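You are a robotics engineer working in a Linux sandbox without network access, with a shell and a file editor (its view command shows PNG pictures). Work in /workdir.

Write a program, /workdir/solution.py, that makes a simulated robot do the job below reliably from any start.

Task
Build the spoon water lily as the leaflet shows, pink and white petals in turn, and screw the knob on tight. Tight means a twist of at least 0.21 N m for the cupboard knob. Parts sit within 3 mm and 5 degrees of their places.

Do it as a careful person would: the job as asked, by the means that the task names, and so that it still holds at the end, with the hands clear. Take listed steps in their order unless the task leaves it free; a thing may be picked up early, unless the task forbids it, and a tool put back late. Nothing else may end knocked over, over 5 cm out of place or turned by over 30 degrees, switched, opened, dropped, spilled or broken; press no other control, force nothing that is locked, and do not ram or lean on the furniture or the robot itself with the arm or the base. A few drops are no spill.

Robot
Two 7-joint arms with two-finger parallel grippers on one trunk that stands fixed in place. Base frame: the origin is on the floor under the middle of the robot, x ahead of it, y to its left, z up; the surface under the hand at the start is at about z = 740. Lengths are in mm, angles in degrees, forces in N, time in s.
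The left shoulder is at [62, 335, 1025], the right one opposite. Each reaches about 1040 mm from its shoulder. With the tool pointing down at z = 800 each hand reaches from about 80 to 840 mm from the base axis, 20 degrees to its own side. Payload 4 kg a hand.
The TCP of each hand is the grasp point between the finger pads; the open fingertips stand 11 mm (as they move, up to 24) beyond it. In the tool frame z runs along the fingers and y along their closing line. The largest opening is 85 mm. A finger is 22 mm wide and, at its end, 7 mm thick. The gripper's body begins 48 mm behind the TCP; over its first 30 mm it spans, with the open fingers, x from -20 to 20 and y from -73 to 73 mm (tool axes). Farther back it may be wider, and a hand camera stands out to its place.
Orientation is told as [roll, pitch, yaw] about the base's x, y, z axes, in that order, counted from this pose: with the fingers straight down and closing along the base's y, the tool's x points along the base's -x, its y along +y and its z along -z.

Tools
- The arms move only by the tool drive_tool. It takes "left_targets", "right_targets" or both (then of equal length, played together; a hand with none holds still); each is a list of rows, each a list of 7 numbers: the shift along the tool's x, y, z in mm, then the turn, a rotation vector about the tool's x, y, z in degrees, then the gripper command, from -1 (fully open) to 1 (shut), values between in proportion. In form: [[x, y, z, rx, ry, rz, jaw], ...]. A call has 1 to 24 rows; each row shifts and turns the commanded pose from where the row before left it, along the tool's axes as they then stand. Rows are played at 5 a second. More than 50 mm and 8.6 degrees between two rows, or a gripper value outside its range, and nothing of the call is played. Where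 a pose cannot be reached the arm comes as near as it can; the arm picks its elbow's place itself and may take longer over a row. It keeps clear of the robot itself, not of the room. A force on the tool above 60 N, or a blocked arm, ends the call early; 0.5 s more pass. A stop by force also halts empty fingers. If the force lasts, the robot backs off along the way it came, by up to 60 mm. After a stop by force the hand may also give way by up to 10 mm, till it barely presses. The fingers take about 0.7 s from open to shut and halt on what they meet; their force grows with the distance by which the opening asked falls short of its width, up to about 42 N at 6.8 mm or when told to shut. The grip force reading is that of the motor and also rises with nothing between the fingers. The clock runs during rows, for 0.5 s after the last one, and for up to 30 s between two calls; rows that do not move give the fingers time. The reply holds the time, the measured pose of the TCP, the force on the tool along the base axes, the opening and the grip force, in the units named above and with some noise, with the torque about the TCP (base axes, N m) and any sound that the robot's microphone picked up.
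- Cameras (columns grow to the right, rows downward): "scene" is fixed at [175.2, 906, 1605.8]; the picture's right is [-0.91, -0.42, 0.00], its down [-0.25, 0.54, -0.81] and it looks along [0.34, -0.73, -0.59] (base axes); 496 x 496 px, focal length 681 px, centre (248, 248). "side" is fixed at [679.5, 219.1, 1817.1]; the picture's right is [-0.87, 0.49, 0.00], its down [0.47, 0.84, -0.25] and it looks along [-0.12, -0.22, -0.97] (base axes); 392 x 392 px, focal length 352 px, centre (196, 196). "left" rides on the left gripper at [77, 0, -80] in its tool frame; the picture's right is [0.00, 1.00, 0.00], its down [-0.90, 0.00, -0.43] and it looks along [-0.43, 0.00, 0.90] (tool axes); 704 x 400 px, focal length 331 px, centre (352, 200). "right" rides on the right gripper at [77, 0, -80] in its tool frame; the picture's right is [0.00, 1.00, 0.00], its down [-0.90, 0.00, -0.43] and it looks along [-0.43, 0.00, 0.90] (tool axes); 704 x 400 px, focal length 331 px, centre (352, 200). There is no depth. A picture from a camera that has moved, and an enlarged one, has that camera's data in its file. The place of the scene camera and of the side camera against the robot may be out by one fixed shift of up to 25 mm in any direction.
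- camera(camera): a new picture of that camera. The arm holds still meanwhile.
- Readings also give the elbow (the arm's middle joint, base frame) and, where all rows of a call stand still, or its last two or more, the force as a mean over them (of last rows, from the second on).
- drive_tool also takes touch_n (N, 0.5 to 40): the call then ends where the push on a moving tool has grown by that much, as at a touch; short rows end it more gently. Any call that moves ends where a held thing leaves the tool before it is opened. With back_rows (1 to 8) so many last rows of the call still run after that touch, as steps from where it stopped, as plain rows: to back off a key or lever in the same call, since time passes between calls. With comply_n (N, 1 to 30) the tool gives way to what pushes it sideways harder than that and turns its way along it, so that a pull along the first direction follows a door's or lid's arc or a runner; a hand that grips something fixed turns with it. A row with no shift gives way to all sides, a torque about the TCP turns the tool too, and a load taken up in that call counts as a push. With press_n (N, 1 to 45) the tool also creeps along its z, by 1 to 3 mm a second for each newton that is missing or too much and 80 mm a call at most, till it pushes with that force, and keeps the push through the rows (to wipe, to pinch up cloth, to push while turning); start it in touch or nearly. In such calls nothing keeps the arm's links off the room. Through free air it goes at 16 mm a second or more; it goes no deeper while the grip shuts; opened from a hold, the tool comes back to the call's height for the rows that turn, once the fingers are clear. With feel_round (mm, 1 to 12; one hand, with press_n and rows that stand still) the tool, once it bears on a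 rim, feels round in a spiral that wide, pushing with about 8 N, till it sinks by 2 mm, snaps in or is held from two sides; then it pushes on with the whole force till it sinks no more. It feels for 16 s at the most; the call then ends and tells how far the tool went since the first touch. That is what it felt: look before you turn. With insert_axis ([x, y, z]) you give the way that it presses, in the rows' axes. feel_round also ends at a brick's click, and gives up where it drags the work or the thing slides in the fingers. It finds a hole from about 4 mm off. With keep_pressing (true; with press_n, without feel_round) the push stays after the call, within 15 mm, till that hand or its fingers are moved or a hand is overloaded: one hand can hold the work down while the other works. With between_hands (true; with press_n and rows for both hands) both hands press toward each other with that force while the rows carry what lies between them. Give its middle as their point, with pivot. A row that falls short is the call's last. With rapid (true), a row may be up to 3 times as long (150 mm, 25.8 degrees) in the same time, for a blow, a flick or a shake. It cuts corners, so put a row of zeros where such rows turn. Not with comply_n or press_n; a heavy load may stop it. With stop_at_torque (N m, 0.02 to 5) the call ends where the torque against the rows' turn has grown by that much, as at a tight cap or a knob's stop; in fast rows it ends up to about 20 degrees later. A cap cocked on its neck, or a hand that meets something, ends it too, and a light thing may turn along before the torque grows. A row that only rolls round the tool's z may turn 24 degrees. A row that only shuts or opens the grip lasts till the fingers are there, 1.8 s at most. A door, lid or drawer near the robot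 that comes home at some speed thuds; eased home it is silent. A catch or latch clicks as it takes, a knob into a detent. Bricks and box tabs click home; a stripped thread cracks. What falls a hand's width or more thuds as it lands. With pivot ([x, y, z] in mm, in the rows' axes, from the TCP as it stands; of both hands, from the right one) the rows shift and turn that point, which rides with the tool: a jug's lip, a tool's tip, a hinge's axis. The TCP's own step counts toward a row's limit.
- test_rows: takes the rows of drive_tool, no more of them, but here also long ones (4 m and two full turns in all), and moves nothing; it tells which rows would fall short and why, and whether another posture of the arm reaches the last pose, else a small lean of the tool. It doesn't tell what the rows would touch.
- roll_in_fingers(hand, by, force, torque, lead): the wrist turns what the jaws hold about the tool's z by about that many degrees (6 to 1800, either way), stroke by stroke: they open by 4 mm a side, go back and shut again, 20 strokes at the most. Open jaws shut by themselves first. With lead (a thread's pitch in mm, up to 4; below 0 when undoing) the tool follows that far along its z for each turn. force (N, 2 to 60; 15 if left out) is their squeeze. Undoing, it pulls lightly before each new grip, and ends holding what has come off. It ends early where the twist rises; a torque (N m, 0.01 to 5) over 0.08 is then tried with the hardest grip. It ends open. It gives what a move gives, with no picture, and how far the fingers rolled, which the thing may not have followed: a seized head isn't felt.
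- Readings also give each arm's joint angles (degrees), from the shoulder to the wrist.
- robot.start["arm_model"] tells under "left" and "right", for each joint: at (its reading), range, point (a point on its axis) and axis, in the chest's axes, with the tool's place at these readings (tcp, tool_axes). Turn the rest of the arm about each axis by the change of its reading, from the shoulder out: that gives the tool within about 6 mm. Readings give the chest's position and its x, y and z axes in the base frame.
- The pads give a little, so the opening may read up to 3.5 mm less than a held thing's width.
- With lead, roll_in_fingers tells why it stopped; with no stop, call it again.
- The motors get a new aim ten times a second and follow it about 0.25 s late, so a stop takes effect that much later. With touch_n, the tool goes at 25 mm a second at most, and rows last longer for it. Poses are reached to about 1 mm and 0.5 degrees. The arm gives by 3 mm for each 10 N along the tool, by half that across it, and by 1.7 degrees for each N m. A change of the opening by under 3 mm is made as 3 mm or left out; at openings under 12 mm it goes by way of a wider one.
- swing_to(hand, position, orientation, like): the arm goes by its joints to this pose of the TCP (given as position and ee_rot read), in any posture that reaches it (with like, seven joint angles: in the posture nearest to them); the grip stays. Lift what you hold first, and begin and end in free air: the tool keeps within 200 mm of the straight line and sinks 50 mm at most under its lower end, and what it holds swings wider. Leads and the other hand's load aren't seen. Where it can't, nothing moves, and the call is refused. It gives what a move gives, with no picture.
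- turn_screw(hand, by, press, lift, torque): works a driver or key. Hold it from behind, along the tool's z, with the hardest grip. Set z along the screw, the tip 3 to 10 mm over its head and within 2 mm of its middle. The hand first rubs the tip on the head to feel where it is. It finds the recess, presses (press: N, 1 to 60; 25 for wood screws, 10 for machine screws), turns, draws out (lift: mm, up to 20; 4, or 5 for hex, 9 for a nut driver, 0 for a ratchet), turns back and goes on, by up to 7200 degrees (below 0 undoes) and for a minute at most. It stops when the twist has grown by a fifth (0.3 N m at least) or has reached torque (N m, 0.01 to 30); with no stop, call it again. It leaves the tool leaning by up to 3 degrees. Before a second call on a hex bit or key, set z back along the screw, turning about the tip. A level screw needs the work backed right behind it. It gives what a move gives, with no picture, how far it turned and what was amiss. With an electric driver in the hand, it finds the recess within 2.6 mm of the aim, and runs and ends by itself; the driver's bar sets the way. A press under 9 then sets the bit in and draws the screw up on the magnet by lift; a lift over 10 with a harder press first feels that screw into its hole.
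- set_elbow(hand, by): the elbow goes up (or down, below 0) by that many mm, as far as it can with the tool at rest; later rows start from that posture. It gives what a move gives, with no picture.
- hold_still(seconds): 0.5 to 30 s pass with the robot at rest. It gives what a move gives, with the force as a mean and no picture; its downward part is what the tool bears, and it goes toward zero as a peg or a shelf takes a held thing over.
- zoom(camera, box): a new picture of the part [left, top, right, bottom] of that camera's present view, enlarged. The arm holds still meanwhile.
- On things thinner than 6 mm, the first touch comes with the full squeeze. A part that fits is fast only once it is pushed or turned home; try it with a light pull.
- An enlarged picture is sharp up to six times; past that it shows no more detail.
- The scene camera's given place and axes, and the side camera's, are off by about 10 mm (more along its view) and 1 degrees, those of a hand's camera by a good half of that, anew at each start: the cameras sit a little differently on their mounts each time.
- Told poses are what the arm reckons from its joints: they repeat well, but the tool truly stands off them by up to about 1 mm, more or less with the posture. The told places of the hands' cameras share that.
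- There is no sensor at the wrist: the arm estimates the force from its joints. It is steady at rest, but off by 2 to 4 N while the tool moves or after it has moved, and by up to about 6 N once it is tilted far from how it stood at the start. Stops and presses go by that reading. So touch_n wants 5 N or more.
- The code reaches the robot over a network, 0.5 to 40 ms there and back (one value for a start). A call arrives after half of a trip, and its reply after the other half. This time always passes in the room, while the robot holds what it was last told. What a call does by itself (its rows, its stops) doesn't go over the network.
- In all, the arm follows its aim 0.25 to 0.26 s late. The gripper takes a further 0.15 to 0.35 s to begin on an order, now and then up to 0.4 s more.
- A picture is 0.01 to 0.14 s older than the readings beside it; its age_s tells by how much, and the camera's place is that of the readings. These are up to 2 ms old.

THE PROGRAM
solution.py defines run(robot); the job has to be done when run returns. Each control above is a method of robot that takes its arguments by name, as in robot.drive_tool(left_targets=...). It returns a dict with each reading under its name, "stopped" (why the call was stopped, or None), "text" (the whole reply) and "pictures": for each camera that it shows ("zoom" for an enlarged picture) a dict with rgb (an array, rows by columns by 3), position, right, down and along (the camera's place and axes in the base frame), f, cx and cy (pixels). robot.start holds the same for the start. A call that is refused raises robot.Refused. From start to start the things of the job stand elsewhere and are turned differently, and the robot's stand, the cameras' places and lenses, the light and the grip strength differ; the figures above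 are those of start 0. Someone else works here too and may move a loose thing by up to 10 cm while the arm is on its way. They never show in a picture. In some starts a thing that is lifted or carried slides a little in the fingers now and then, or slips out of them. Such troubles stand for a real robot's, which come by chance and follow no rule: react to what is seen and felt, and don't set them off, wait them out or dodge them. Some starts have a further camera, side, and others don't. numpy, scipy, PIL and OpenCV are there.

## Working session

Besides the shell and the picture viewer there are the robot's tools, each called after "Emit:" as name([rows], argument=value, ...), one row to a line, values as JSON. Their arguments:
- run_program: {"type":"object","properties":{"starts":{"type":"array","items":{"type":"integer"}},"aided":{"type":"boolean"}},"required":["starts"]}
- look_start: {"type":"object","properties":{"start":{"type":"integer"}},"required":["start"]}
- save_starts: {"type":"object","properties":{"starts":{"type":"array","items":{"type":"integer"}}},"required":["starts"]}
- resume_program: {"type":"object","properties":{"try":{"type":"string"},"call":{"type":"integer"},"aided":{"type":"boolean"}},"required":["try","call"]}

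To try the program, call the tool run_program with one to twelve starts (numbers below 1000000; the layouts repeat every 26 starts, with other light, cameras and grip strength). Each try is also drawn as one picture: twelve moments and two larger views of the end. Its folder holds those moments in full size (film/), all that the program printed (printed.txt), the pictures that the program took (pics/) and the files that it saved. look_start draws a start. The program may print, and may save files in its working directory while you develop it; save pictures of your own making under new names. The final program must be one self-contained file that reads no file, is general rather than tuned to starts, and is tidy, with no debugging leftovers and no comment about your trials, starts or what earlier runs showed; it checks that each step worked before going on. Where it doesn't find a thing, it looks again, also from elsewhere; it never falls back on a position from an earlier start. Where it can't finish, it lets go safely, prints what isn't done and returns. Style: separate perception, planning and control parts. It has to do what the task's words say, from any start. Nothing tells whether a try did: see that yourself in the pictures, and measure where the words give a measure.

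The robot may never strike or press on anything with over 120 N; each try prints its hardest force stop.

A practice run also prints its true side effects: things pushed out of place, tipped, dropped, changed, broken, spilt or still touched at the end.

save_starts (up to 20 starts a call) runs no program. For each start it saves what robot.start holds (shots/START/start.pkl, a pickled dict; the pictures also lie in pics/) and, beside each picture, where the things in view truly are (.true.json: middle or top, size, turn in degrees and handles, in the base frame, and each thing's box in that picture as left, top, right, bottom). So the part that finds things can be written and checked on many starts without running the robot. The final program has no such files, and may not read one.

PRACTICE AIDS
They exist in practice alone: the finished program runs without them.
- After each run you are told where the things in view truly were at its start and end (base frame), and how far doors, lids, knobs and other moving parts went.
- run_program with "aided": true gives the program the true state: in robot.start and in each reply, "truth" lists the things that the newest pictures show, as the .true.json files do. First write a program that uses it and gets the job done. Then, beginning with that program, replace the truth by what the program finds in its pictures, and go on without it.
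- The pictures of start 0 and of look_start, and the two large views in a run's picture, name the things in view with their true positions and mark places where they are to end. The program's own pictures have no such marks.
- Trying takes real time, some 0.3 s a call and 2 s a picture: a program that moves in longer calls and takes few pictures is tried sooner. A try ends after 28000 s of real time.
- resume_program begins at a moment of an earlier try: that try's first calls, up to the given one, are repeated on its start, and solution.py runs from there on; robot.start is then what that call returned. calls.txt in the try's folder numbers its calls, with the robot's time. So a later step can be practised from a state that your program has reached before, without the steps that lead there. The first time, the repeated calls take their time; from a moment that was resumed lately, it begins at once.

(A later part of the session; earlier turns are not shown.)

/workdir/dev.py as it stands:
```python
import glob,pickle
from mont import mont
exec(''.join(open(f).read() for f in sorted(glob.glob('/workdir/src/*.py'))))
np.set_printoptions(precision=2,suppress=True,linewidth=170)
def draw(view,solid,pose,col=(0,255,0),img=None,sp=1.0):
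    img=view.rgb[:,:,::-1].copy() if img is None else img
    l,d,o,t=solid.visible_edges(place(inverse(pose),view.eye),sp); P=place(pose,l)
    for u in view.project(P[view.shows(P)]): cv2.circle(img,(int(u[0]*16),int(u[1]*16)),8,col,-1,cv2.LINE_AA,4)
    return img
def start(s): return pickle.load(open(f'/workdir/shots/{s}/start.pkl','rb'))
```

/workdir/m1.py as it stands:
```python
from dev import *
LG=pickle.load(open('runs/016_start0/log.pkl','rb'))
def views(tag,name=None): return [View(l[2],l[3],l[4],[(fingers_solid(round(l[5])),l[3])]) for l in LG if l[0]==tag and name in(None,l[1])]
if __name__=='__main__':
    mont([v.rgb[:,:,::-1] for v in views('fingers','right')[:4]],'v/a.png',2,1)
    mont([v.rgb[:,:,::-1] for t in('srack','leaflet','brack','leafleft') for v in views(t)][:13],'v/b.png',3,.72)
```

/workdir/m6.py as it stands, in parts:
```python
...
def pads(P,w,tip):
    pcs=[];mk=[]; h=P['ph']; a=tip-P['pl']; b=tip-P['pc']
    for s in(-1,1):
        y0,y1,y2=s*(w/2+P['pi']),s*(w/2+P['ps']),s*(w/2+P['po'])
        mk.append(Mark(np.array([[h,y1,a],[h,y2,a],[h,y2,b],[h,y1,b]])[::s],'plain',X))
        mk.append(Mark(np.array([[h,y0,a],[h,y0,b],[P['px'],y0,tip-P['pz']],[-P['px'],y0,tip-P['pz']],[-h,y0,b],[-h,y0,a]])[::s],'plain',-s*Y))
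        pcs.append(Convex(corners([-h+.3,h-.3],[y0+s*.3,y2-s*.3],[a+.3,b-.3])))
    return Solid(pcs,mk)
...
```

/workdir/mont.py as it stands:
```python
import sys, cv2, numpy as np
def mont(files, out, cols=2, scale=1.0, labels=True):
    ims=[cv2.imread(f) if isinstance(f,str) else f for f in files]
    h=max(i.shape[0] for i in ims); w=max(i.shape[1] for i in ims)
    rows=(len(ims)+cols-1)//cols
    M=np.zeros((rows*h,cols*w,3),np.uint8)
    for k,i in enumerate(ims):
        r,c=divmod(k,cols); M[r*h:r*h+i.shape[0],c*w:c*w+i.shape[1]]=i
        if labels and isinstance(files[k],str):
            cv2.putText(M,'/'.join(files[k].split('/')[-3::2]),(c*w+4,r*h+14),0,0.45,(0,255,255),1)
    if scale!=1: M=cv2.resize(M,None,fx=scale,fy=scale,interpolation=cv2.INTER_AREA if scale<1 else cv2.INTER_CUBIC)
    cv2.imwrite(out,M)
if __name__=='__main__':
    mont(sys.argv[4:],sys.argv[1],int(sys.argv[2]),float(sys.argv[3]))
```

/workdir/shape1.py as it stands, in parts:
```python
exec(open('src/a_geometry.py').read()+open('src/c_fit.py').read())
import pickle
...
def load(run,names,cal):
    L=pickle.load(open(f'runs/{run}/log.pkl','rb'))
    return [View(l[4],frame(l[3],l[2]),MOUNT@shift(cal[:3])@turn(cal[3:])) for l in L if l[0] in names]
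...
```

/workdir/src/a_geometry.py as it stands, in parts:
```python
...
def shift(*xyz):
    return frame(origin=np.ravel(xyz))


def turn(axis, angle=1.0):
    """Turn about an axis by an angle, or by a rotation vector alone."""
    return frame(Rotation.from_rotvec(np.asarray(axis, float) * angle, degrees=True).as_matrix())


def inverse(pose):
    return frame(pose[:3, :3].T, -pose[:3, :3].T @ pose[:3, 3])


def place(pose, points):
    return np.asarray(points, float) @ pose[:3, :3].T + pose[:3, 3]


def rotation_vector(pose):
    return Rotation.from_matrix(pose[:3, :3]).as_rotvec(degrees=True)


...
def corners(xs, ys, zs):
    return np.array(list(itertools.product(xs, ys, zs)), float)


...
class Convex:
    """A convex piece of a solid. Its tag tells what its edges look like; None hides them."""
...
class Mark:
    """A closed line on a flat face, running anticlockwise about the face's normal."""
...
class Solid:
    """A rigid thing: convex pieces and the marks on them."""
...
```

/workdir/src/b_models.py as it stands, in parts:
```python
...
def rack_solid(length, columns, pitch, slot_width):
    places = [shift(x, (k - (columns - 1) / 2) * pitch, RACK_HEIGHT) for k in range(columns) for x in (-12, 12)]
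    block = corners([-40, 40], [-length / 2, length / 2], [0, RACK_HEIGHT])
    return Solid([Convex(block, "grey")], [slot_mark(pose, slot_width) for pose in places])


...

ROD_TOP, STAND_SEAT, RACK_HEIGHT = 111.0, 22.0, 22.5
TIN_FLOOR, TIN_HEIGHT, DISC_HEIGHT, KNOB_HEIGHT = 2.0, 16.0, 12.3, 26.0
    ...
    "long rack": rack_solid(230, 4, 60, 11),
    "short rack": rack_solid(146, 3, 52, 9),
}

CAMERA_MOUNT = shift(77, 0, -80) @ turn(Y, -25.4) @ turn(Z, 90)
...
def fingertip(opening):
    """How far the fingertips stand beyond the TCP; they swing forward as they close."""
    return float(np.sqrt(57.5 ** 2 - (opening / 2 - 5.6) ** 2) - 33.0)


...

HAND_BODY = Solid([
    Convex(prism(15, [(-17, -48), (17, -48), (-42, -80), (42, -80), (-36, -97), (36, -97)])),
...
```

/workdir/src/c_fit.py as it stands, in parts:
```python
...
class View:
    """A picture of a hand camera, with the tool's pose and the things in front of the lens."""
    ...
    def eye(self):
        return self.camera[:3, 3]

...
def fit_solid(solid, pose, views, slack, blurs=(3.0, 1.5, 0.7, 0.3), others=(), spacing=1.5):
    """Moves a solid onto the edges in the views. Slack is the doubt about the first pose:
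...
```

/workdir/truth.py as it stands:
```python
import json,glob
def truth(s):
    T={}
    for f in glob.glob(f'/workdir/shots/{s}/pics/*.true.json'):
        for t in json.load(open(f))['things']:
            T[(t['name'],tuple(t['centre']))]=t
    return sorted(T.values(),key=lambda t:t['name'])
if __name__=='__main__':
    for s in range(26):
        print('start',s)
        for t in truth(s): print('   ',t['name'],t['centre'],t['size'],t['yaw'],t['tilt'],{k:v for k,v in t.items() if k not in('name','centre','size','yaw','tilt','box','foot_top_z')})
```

View /workdir/v/a.png

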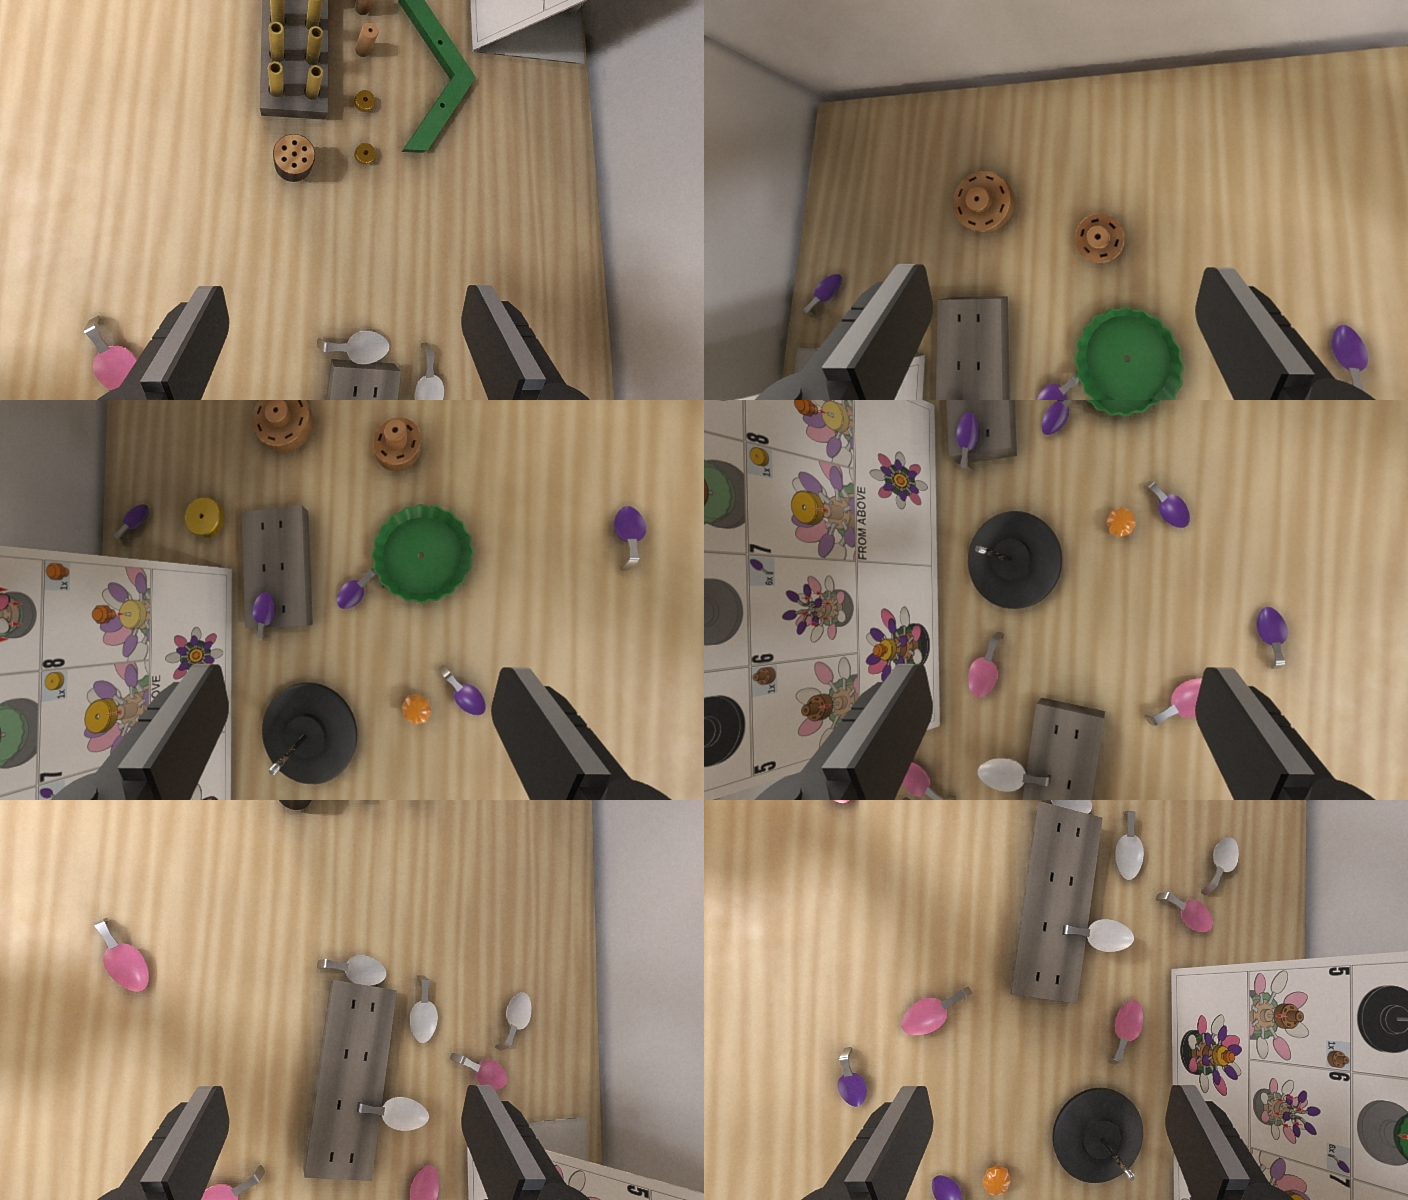

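View /workdir/v/b.png

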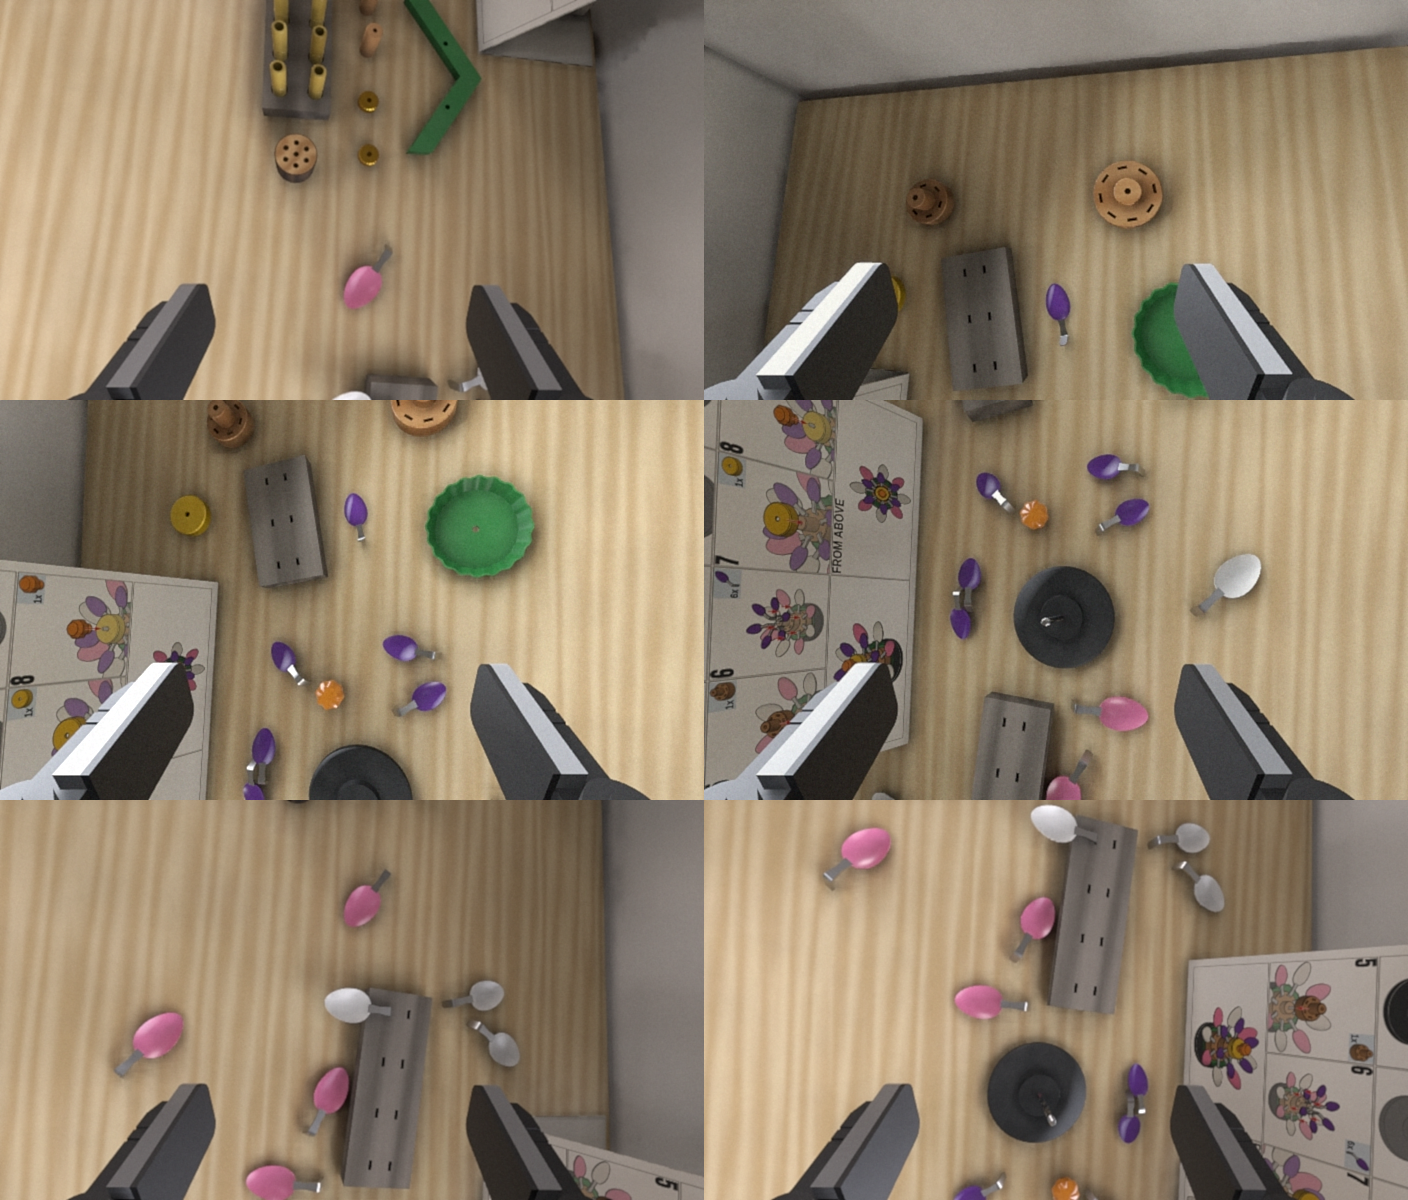

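```bash
cd /workdir && cat > s2.py <<'E'
from dev import *
from truth import truth
LG=pickle.load(open(f'runs/021_start9/log.pkl','rb'))
l=[l for l in LG if l[0]=='station'][2]
T=l[5]; print([(t['f'],t['cx'],t['cy']) for t in T], l[2]['cx'],l[2]['cy'])
M=np.vstack([np.hstack([t['rgb'] for t in T[3*j:3*j+3]]) for j in range(3)])
cv2.imwrite('v/a.png',cv2.resize(M[:,:,::-1],None,fx=.66,fy=.66,interpolation=cv2.INTER_AREA))
for s in range(26):
    st=[t for t in truth(s) if 'stand' in t['name']][0]['centre']
    print(s,st[:2],[round(np.hypot(st[0]-62,st[1]-y)) for y in(335,-335)],end=' | ')
E
python s2.py
```

```text
[(993.4, 1055.9, 599.9), (993.8, 352.0, 600.2), (993.4, -351.9, 599.9), (993.0, 1055.5, 200.0), (993.0, 352.0, 200.0), (993.0, -351.5, 200.0), (993.4, 1055.9, -199.9), (993.8, 352.0, -200.2), (993.4, -351.9, -199.9)] 352.0 200.0
0 [654.0, -133.0] [755, 626] | 1 [668.0, -66.0] [727, 663] | 2 [659.0, -71.0] [722, 653] | 3 [387.0, 89.0] [408, 534] | 4 [579.0, -7.0] [620, 612] | 5 [675.0, 0.0] [699, 699] | 6 [622.0, 75.0] [617, 694] | 7 [639.0, 61.0] [639, 700] | 8 [612.0, 20.0] [634, 655] | 9 [490.0, -52.0] [577, 513] | 10 [443.0, 15.0] [498, 517] | 11 [746.0, 124.0] [716, 824] | 12 [601.0, -194.0] [755, 557] | 13 [643.0, 11.0] [665, 676] | 14 [611.0, -191.0] [760, 568] | 15 [390.0, 117.0] [394, 558] | 16 [654.0, -153.0] [767, 619] | 17 [695.0, 75.0] [684, 754] | 18 [553.0, 46.0] [570, 621] | 19 [625.0, 50.0] [631, 682] | 20 [672.0, -33.0] [712, 681] | 21 [625.0, -50.0] [682, 631] | 22 [620.0, 2.0] [650, 652] | 23 [389.0, 67.0] [423, 518] | 24 [649.0, 18.0] [667, 685] | 25 [593.0, -8.0] [632, 624] | 
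```

View /workdir/v/a.png

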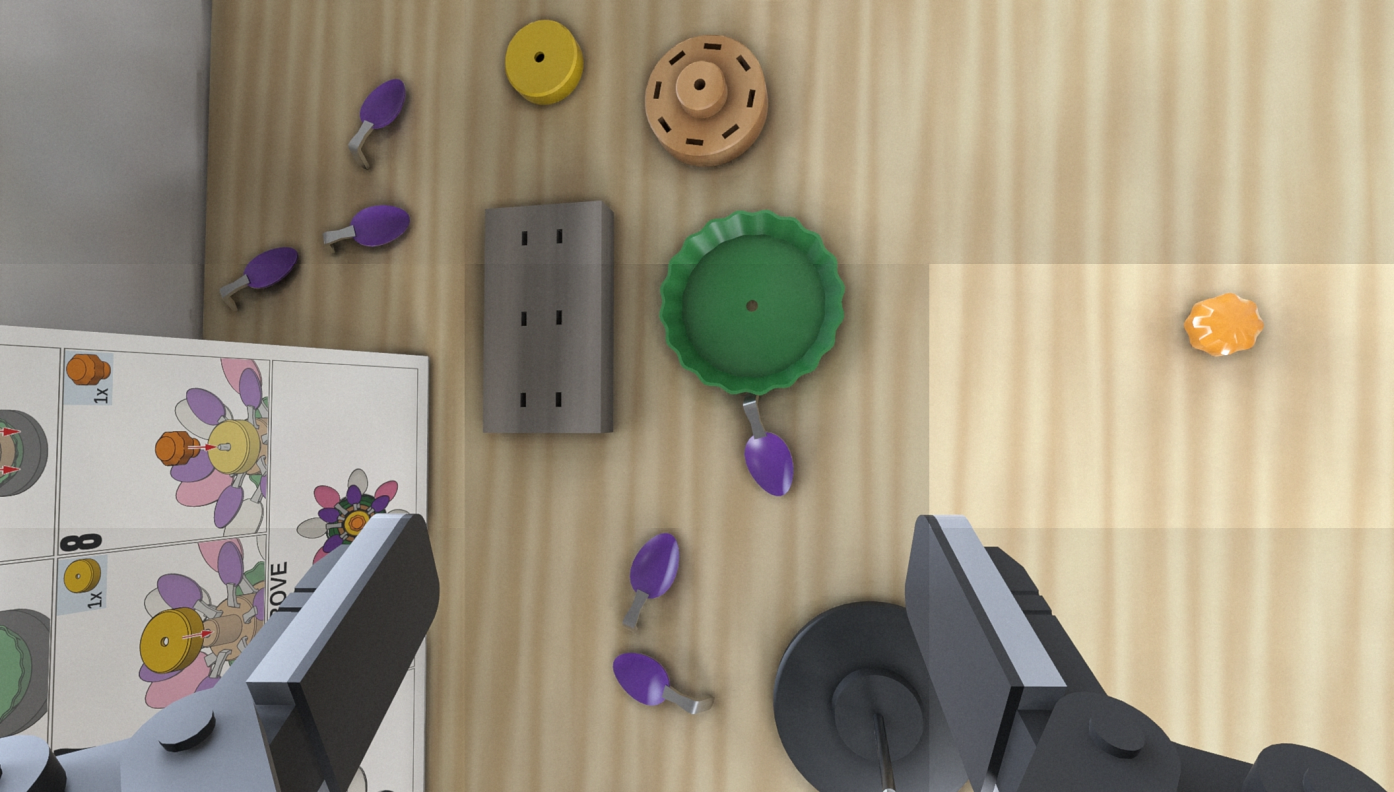

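```bash
cd /workdir && python - <<'E'
import re
s=open('src/b_models.py').read()
s=s.replace('''ROD_TOP, STAND_SEAT''','''def leaflet_solid():
    """A leaning board on a prop. The origin is under the middle of its lower edge."""
    board = place(shift(0, 0, 9) @ turn(Y, 31), corners([0, 2], [-210, 210], [0, 297]))
    prop = np.vstack([board + [3, 0, -2], corners([5, 190], [-210, 210], [0, 7])]) * [1, 0.995, 1]
    return Solid([Convex(board, "paper", 170), Convex(prop)])


ROD_TOP, STAND_SEAT''',1)
s=s.replace('''    "short rack": rack_solid(146, 3, 52, 9),
''','''    "short rack": rack_solid(146, 3, 52, 9),
    "leaflet": leaflet_solid(),
''')
s=s.replace('''HAND_BODY = Solid([''','''def pads_solid(opening):
    """The faces of the finger pads that the hand's camera sees."""
    tip, pieces, marks = fingertip(opening) + 0.15, [], []
    root, shoulder = tip - 37.6, tip - 3.45
    for side in (-1, 1):
        inner, seam, outer = side * (opening / 2 + np.array([0.15, 1.65, 6.8]))
        back = [(11, seam, root), (11, outer, root), (11, outer, shoulder), (11, seam, shoulder)]
        face = [(x, inner, z) for x, z in ((11, root), (11, shoulder), (8, tip - 0.1), (-8, tip - 0.1),
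                                           (-11, shoulder), (-11, root))]
        marks += [Mark(np.array(back)[::side], "plain", X), Mark(np.array(face)[::side], "plain", -side * Y)]
        pieces.append(Convex(corners([-10.7, 10.7], [inner + 0.3 * side, outer - 0.3 * side],
                                     [root + 0.3, shoulder - 0.3])))
    return Solid(pieces, marks)


HAND_BODY = Solid([''')
open('src/b_models.py','w').write(s)
s=open('src/c_fit.py').read()
s+='''

def best_fit(solid, poses, views, slack, blurs=(3.0, 1.5, 0.7, 0.3), others=(), finalists=3):
    """The best fit from many first guesses: all are tried roughly, the best few finely."""
    spacing = max(solid.radius / 25, 1.0)
    rough = [fit_solid(solid, pose, views, slack, blurs[:2], others, 2 * spacing) for pose in poses]
    rough.sort(key=lambda fit: -fit.score)
    return max((fit_solid(solid, fit.pose, views, slack, blurs[1:], others, spacing) for fit in rough[:finalists]),
               key=lambda fit: fit.score)


def mount_from_pads(view, opening):
    """Where the camera truly sits on the hand, judged by how it sees the finger pads."""
    guesses = [view.tool @ shift(CAMERA_MOUNT[:3, :3] @ offset)
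               for offset in corners(range(-12, 13, 4), range(-12, 13, 4), [-5, 5])]
    fit = best_fit(pads_solid(opening), guesses, [view], [6, 6, 6, 1, 1, 1], (1.5, 0.7, 0.4, 0.2, 0.12, 0.1), (), 6)
    return inverse(fit.pose) @ view.camera, fit.score
'''
open('src/c_fit.py','w').write(s)
E
cat > s3.py <<'E'
from dev import *
import time
ims=[];C={}
for s in(0,2,4,9,11,21):
    LG=pickle.load(open(f'runs/021_start{s}/log.pkl','rb'))
    for l in LG:
        if l[0]=='fingers':
            t=time.time(); v=View(l[2],l[3],CAMERA_MOUNT); m,sc=mount_from_pads(v,l[4]); d=inverse(CAMERA_MOUNT)@m
            print(s,l[1],l[4],d[:3,3],rotation_vector(d),'%.2f %.1fs'%(sc,time.time()-t)); C[s,l[1]]=m
            v.mount=m; ims.append(draw(v,pads_solid(l[4]),l[3]))
pickle.dump(C,open('v/cal.pkl','wb')); mont(ims,'v/a.png',3,.66)
E
python s3.py
```

```text
0 left 60.5 [-7.04 -0.72 -7.58] [-0.08 -0.43 -0.5 ] 0.84 0.6s
0 right 60.5 [-3.7  -4.54 -4.65] [-0.45  0.71 -0.28] 0.82 0.5s
2 left 60.3 [ 1.18 -8.27 -3.44] [-0.71  0.55  0.05] 0.84 0.5s
2 right 60.3 [-1.67  1.86 10.45] [-0.45 -0.56 -0.43] 0.84 0.5s
4 left 60.3 [ 3.64 -3.97  4.81] [ 0.18  0.01 -0.32] 0.83 0.5s
4 right 60.3 [3.96 8.82 6.96] [ 0.43  0.92 -0.49] 0.54 0.5s
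9 left 60.4 [-1.68  1.26 -1.79] [-0.4  -0.12 -0.13] 0.83 0.5s
9 right 60.4 [ 6.21  1.45 -2.14] [-0.33 -0.71 -0.05] 0.82 0.5s
11 left 60.5 [-6.25  0.5  12.21] [-0.25 -0.28 -0.29] 0.83 0.5s
11 right 60.5 [ 4.21 -0.21 -5.28] [ 0.08 -0.06  0.1 ] 0.84 0.5s
21 left 60.4 [ 5.07 -1.66 -6.63] [-0.23 -0.51 -0.04] 0.84 0.5s
21 right 60.4 [7.4  3.29 1.72] [0.16 0.95 0.15] 0.83 0.5s
```

View /workdir/v/a.png

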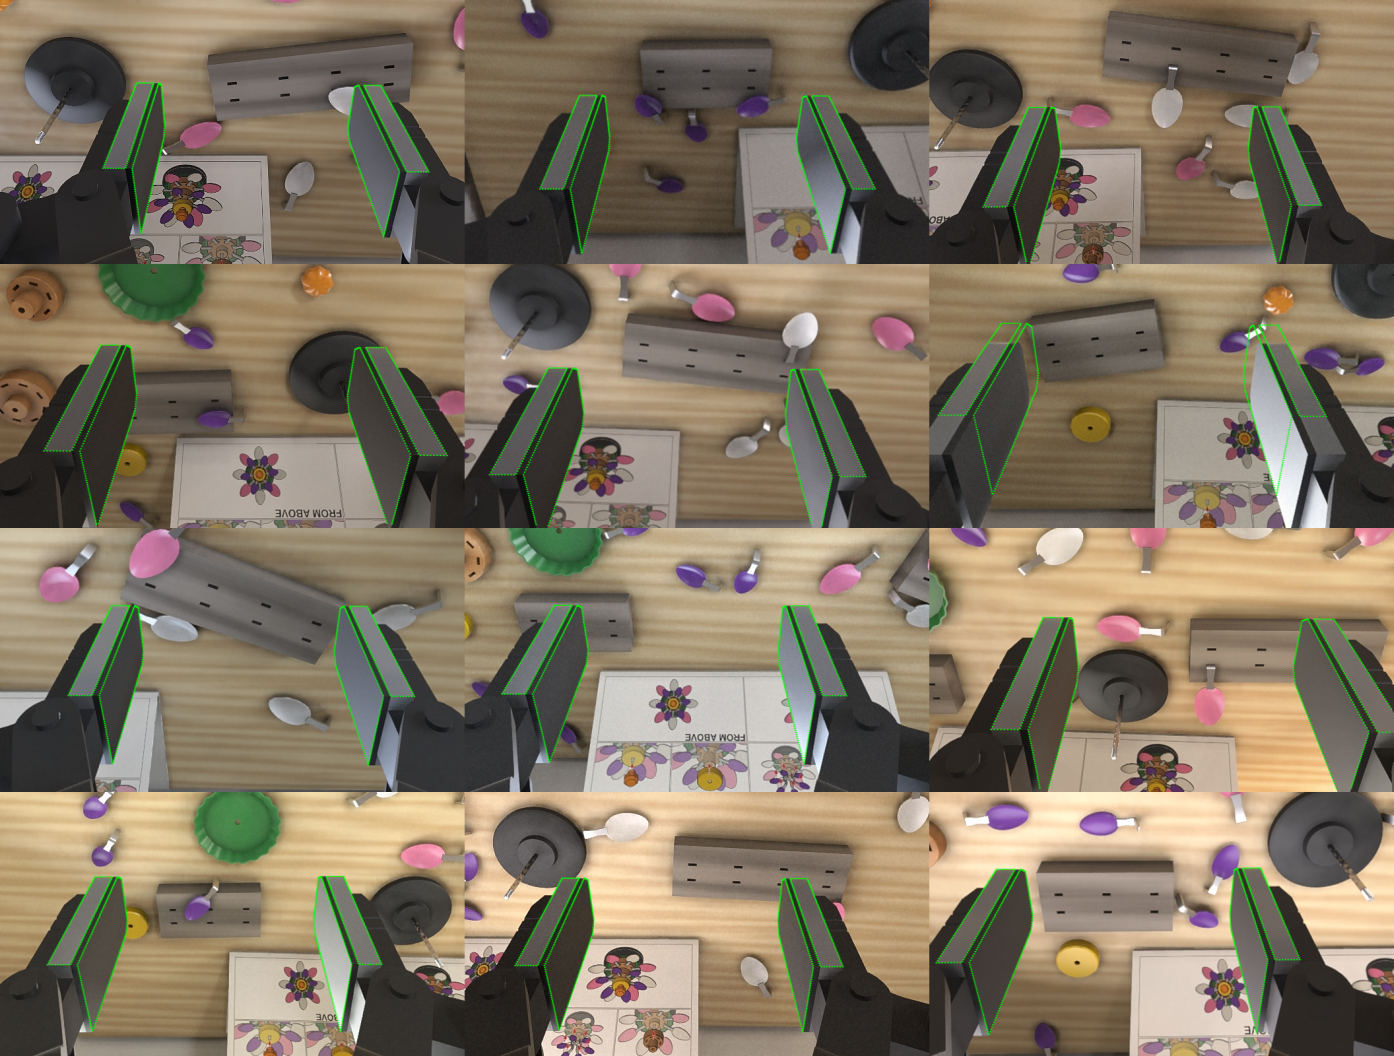

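```bash
cd /workdir && sed -n 1,40p m2.py | cut -c1-220; cat > s4.py <<'E'
from dev import *
LG=pickle.load(open(f'runs/016_start0/log.pkl','rb'))
for l in LG:
    if l[0]=='fingers':
        v=View(l[2],np.eye(4),CAMERA_MOUNT); m,sc=mount_from_pads(v,l[5]); d=inverse(CAMERA_MOUNT)@m
        print(l[1],l[5],d[:3,3],rotation_vector(d),'%.2f'%sc)
        for k in range(3):
            v.mount=m; f=fit_solid(pads_solid(l[5]),np.eye(4),[v],[6,6,6,1,1,1],(.3,.2,.12,.1),(),1.0); m=inverse(f.pose)@m; d=inverse(CAMERA_MOUNT)@m
            print('     ',d[:3,3],rotation_vector(d),'%.2f'%f.score)
E
python s4.py
```

```text
from m1 import *
from scipy.spatial import cKDTree
def mnt(c): return CAMERA_MOUNT@shift(c[:3])@turn(c[3:])
CAL={'right':np.array([-3.459,-3.819,-3.377,-0.075,0.594,-0.435]),'left':np.array([-6.9,1.24,-5.06,0.44,-0.5,-0.34])}
def solve(items,P,free,blurs=(1,.6,.4,.25,.2),prior={},sp=1.0):
    """items: list of fn(P)->(views,solid,pose) ; views get their mount from P inside fn"""
    x=np.array([P[k] for k in free],float); x0=x.copy(); pw=np.array([1/prior.get(k,20) for k in free])*.1
    def full(x): Q=dict(P); Q.update(zip(free,x)); return Q
    for blur in blurs:
        tg=[]
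        for fn in items:
            V,s,T=fn(full(x)); t=[]
            for v in V:
                e=Edges(v,s,T,3*blur+.3,spacing=sp*max(1,s.radius/60)); g,tr=e.pull(np.zeros(len(e.local)),blur); k=tr>.4
                t.append(((e.pixels+e.normals*(g*e.scale)[:,None])[k],e.normals[k],e.scale))
            tg.append(t)
        def res1(fn,t,x):
            V,s,T=fn(full(x)); r=[]
            for v,(px,nr,sc) in zip(V,t):
                if not len(px): continue
                l,d,o,_=s.visible_edges(place(inverse(T),v.eye),0.4*max(1,s.radius/60)); U=v.project(place(T,l)); D=unit(v.project(place(T,l+.1*d))-U)
                dd,i=cKDTree(U).query(px); N=D[i][:,::-1]*[1,-1]; N*=np.sign((N*nr).sum(1))[:,None]
                r.append(((px-U[i])*N).sum(1)/sc)
            return np.concatenate(r)
        class Spy(dict):
            def __getitem__(s,k): used.add(k); return dict.__getitem__(s,k)
        for it in range(2):
            R=[];J=[]
            for fn,t in zip(items,tg):
                used=set(); fn(Spy(full(x))); r0=res1(fn,t,x); j=np.zeros((len(r0),len(x)))
                for i,k in enumerate(free):
                    if k in used: e=np.eye(len(x))[i]*.04; j[:,i]=(res1(fn,t,x+e)-r0)/.04
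                j[np.abs(j)>12]=0; R.append(r0); J.append(j)
            r0=np.concatenate(R); J=np.vstack(J); w=1/(1+(r0/(blur*.6))**2)**2/20
            x=x-np.linalg.solve(J.T*w@J+np.diag(pw**2),J.T*w@r0+pw**2*(x-x0))
    Q=full(x); print([np.median(np.abs(r)).round(3).item() for r in R],{k:round(float(Q[k]),2) for k in free},flush=True); return Q
def cal(P,n): return mnt(np.array([P[f'{n}{i}'] for i in range(6)]))
def V_(P,V,n='r'):
    m=cal(P,n)
    for v in V: v.mount=m
left 85.2 [-6.98 -0.47 -7.03] [-0.03 -0.47 -0.54] 0.82
      [-6.98 -0.43 -7.04] [-0.01 -0.47 -0.54] 0.83
      [-6.98 -0.43 -7.04] [-0.   -0.47 -0.54] 0.83
      [-6.98 -0.43 -7.04] [-0.   -0.47 -0.54] 0.83
left 60.5 [-7.06 -0.68 -7.61] [-0.07 -0.44 -0.54] 0.82
      [-7.06 -0.68 -7.61] [-0.07 -0.44 -0.54] 0.82
      [-7.06 -0.68 -7.61] [-0.07 -0.44 -0.54] 0.82
      [-7.06 -0.68 -7.61] [-0.07 -0.44 -0.54] 0.82
left 40.4 [-7.18 -0.69 -7.57] [-0.07 -0.38 -0.57] 0.83
      [-7.17 -0.71 -7.57] [-0.08 -0.38 -0.56] 0.84
      [-7.17 -0.71 -7.57] [-0.08 -0.38 -0.56] 0.84
      [-7.17 -0.71 -7.57] [-0.08 -0.38 -0.56] 0.84
left 20.4 [-7.32 -1.13 -8.01] [-0.22 -0.33 -0.64] 0.84
      [-7.33 -1.14 -8.01] [-0.23 -0.33 -0.63] 0.84
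      [-7.33 -1.14 -8.01] [-0.23 -0.33 -0.63] 0.84
      [-7.33 -1.14 -8.01] [-0.23 -0.33 -0.63] 0.84
left 0.0 [-2.99  7.76 22.24] [ 2.52 -0.36 -0.79] 0.54
      [-3.02  8.16 22.26] [ 2.78 -0.34 -0.81] 0.54
      [-3.02  8.19 22.27] [ 2.79 -0.33 -0.81] 0.54
      [-3.01  8.2  22.27] [ 2.8  -0.34 -0.79] 0.54
right 85.2 [-3.15 -4.14 -4.17] [-0.33  0.49 -0.12] 0.81
      [-3.15 -4.12 -4.18] [-0.31  0.5  -0.12] 0.82
      [-3.15 -4.12 -4.18] [-0.31  0.5  -0.12] 0.82
      [-3.15 -4.12 -4.18] [-0.31  0.5  -0.12] 0.82
right 60.1 [-3.29 -3.96 -4.15] [-0.23  0.54 -0.17] 0.84
      [-3.3  -4.01 -4.13] [-0.26  0.55 -0.16] 0.84
      [-3.3  -4.01 -4.13] [-0.26  0.55 -0.16] 0.84
      [-3.3  -4.01 -4.13] [-0.26  0.55 -0.16] 0.84
right 40.0 [-3.23 -3.73 -4.06] [-0.1   0.52 -0.14] 0.84
      [-3.25 -3.75 -4.05] [-0.12  0.52 -0.14] 0.84
      [-3.25 -3.76 -4.05] [-0.12  0.52 -0.14] 0.84
      [-3.25 -3.76 -4.05] [-0.12  0.52 -0.14] 0.84
right 20.0 [-3.3  -3.67 -4.17] [-0.05  0.54 -0.15] 0.84
      [-3.35 -3.69 -4.17] [-0.06  0.57 -0.17] 0.84
      [-3.35 -3.69 -4.17] [-0.06  0.57 -0.17] 0.84
      [-3.35 -3.69 -4.17] [-0.06  0.57 -0.17] 0.84
right 0.0 [-0.93  3.72 23.56] [ 1.62  0.89 -0.95] 0.56
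      [-1.76  3.84 23.57] [ 1.67  1.27 -1.75] 0.57
      [-2.47  3.78 23.73] [ 1.59  1.62 -2.36] 0.57
      [-2.84  3.73 23.77] [ 1.54  1.78 -2.7 ] 0.57
```

```bash
cd /workdir && timeout 500 python m6.py 2>&1 | cut -c1-260
```

```text
[0.073, 0.114, 0.051, 0.029] {'ph': 11.01, 'pi': 0.02, 'ps': 1.47, 'po': 6.61, 'pl': 37.8, 'pc': 3.89, 'px': 7.37, 'pz': 0.11}
[0.03, 0.015, 0.027, 0.01] {'ph': 10.96, 'pi': 0.17, 'ps': 1.67, 'po': 6.81, 'pl': 37.63, 'pc': 3.45, 'px': 8.0, 'pz': 0.12, 'r0': -3.43, 'r1': -3.82, 'r2': -4.21, 'r3': -0.16, 'r4': 0.6, 'r5': -0.19, 'tip0': 0.22, 'tip1': 0.16, 'tip2': 0.1}
right [0, 1, 2, 3] [0.024, 0.014, 0.026, 0.009] {'r0': -3.36, 'r1': -3.99, 'r2': -4.16, 'r3': -0.25, 'r4': 0.57, 'r5': -0.17}
right [0] [0.024] {'r0': -3.22, 'r1': -3.99, 'r2': -4.2, 'r3': -0.24, 'r4': 0.52, 'r5': -0.15}
right [1] [0.014] {'r0': -3.26, 'r1': -3.97, 'r2': -4.18, 'r3': -0.24, 'r4': 0.54, 'r5': -0.14}
right [2] [0.012] {'r0': -3.32, 'r1': -3.73, 'r2': -4.13, 'r3': -0.14, 'r4': 0.56, 'r5': -0.17}
right [3] [0.011] {'r0': -3.49, 'r1': -3.62, 'r2': -4.34, 'r3': -0.08, 'r4': 0.63, 'r5': -0.22}
right [1, 3] [0.014, 0.011] {'r0': -3.37, 'r1': -3.93, 'r2': -4.19, 'r3': -0.22, 'r4': 0.57, 'r5': -0.18}
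left [0, 1, 2, 3] [0.082, 0.085, 0.056, 0.134] {'l0': -7.43, 'l1': 1.58, 'l2': -5.93, 'l3': 0.81, 'l4': -0.43, 'l5': -0.33}
left [0] [0.039] {'l0': -8.35, 'l1': 1.35, 'l2': -5.82, 'l3': 0.67, 'l4': -0.07, 'l5': -0.57}
left [1] [0.052] {'l0': -7.83, 'l1': 1.54, 'l2': -5.69, 'l3': 0.73, 'l4': -0.29, 'l5': -0.48}
left [2] [0.057] {'l0': -7.73, 'l1': 1.3, 'l2': -5.58, 'l3': 0.63, 'l4': -0.33, 'l5': -0.54}
left [3] [0.024] {'l0': -7.49, 'l1': -0.88, 'l2': -8.23, 'l3': -0.15, 'l4': -0.27, 'l5': -0.72}
left [1, 3] [0.063, 0.099] {'l0': -7.36, 'l1': 1.67, 'l2': -6.12, 'l3': 0.9, 'l4': -0.45, 'l5': -0.42}
```

```bash
cd /workdir && python - <<'E'
s=open('src/c_fit.py').read()
s=s.replace("corners(range(-12, 13, 4), range(-12, 13, 4), [-5, 5])]","corners(range(-16, 17, 4), range(-20, 21, 4), [-10, 0, 10])]")
s=s.replace("(1.5, 0.7, 0.4, 0.2, 0.12, 0.1), (), 6)","(1.5, 0.7, 0.4, 0.2, 0.12, 0.1), (), 10)")
open('src/c_fit.py','w').write(s)
E
python s3.py
```

```text
0 left 60.5 [-7.04 -0.72 -7.58] [-0.08 -0.43 -0.5 ] 0.84 1.6s
0 right 60.5 [-3.69 -4.55 -4.65] [-0.46  0.71 -0.28] 0.82 1.6s
2 left 60.3 [ 1.18 -8.27 -3.44] [-0.71  0.55  0.05] 0.84 1.6s
2 right 60.3 [-1.68  1.84 10.46] [-0.46 -0.56 -0.43] 0.84 1.7s
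4 left 60.3 [ 3.64 -3.95  4.81] [ 0.19  0.01 -0.32] 0.83 1.8s
4 right 60.3 [ 4.    4.7  15.24] [ 0.27  0.94 -0.38] 0.82 1.7s
9 left 60.4 [-1.68  1.26 -1.79] [-0.4  -0.12 -0.13] 0.83 1.7s
9 right 60.4 [ 6.21  1.46 -2.14] [-0.33 -0.71 -0.04] 0.82 1.7s
11 left 60.5 [-6.25  0.49 12.21] [-0.26 -0.28 -0.29] 0.83 1.6s
11 right 60.5 [ 4.21 -0.22 -5.28] [ 0.08 -0.06  0.1 ] 0.84 1.6s
21 left 60.4 [ 5.07 -1.67 -6.63] [-0.23 -0.51 -0.04] 0.84 1.6s
21 right 60.4 [7.4  3.27 1.73] [0.15 0.95 0.15] 0.83 1.6s
```

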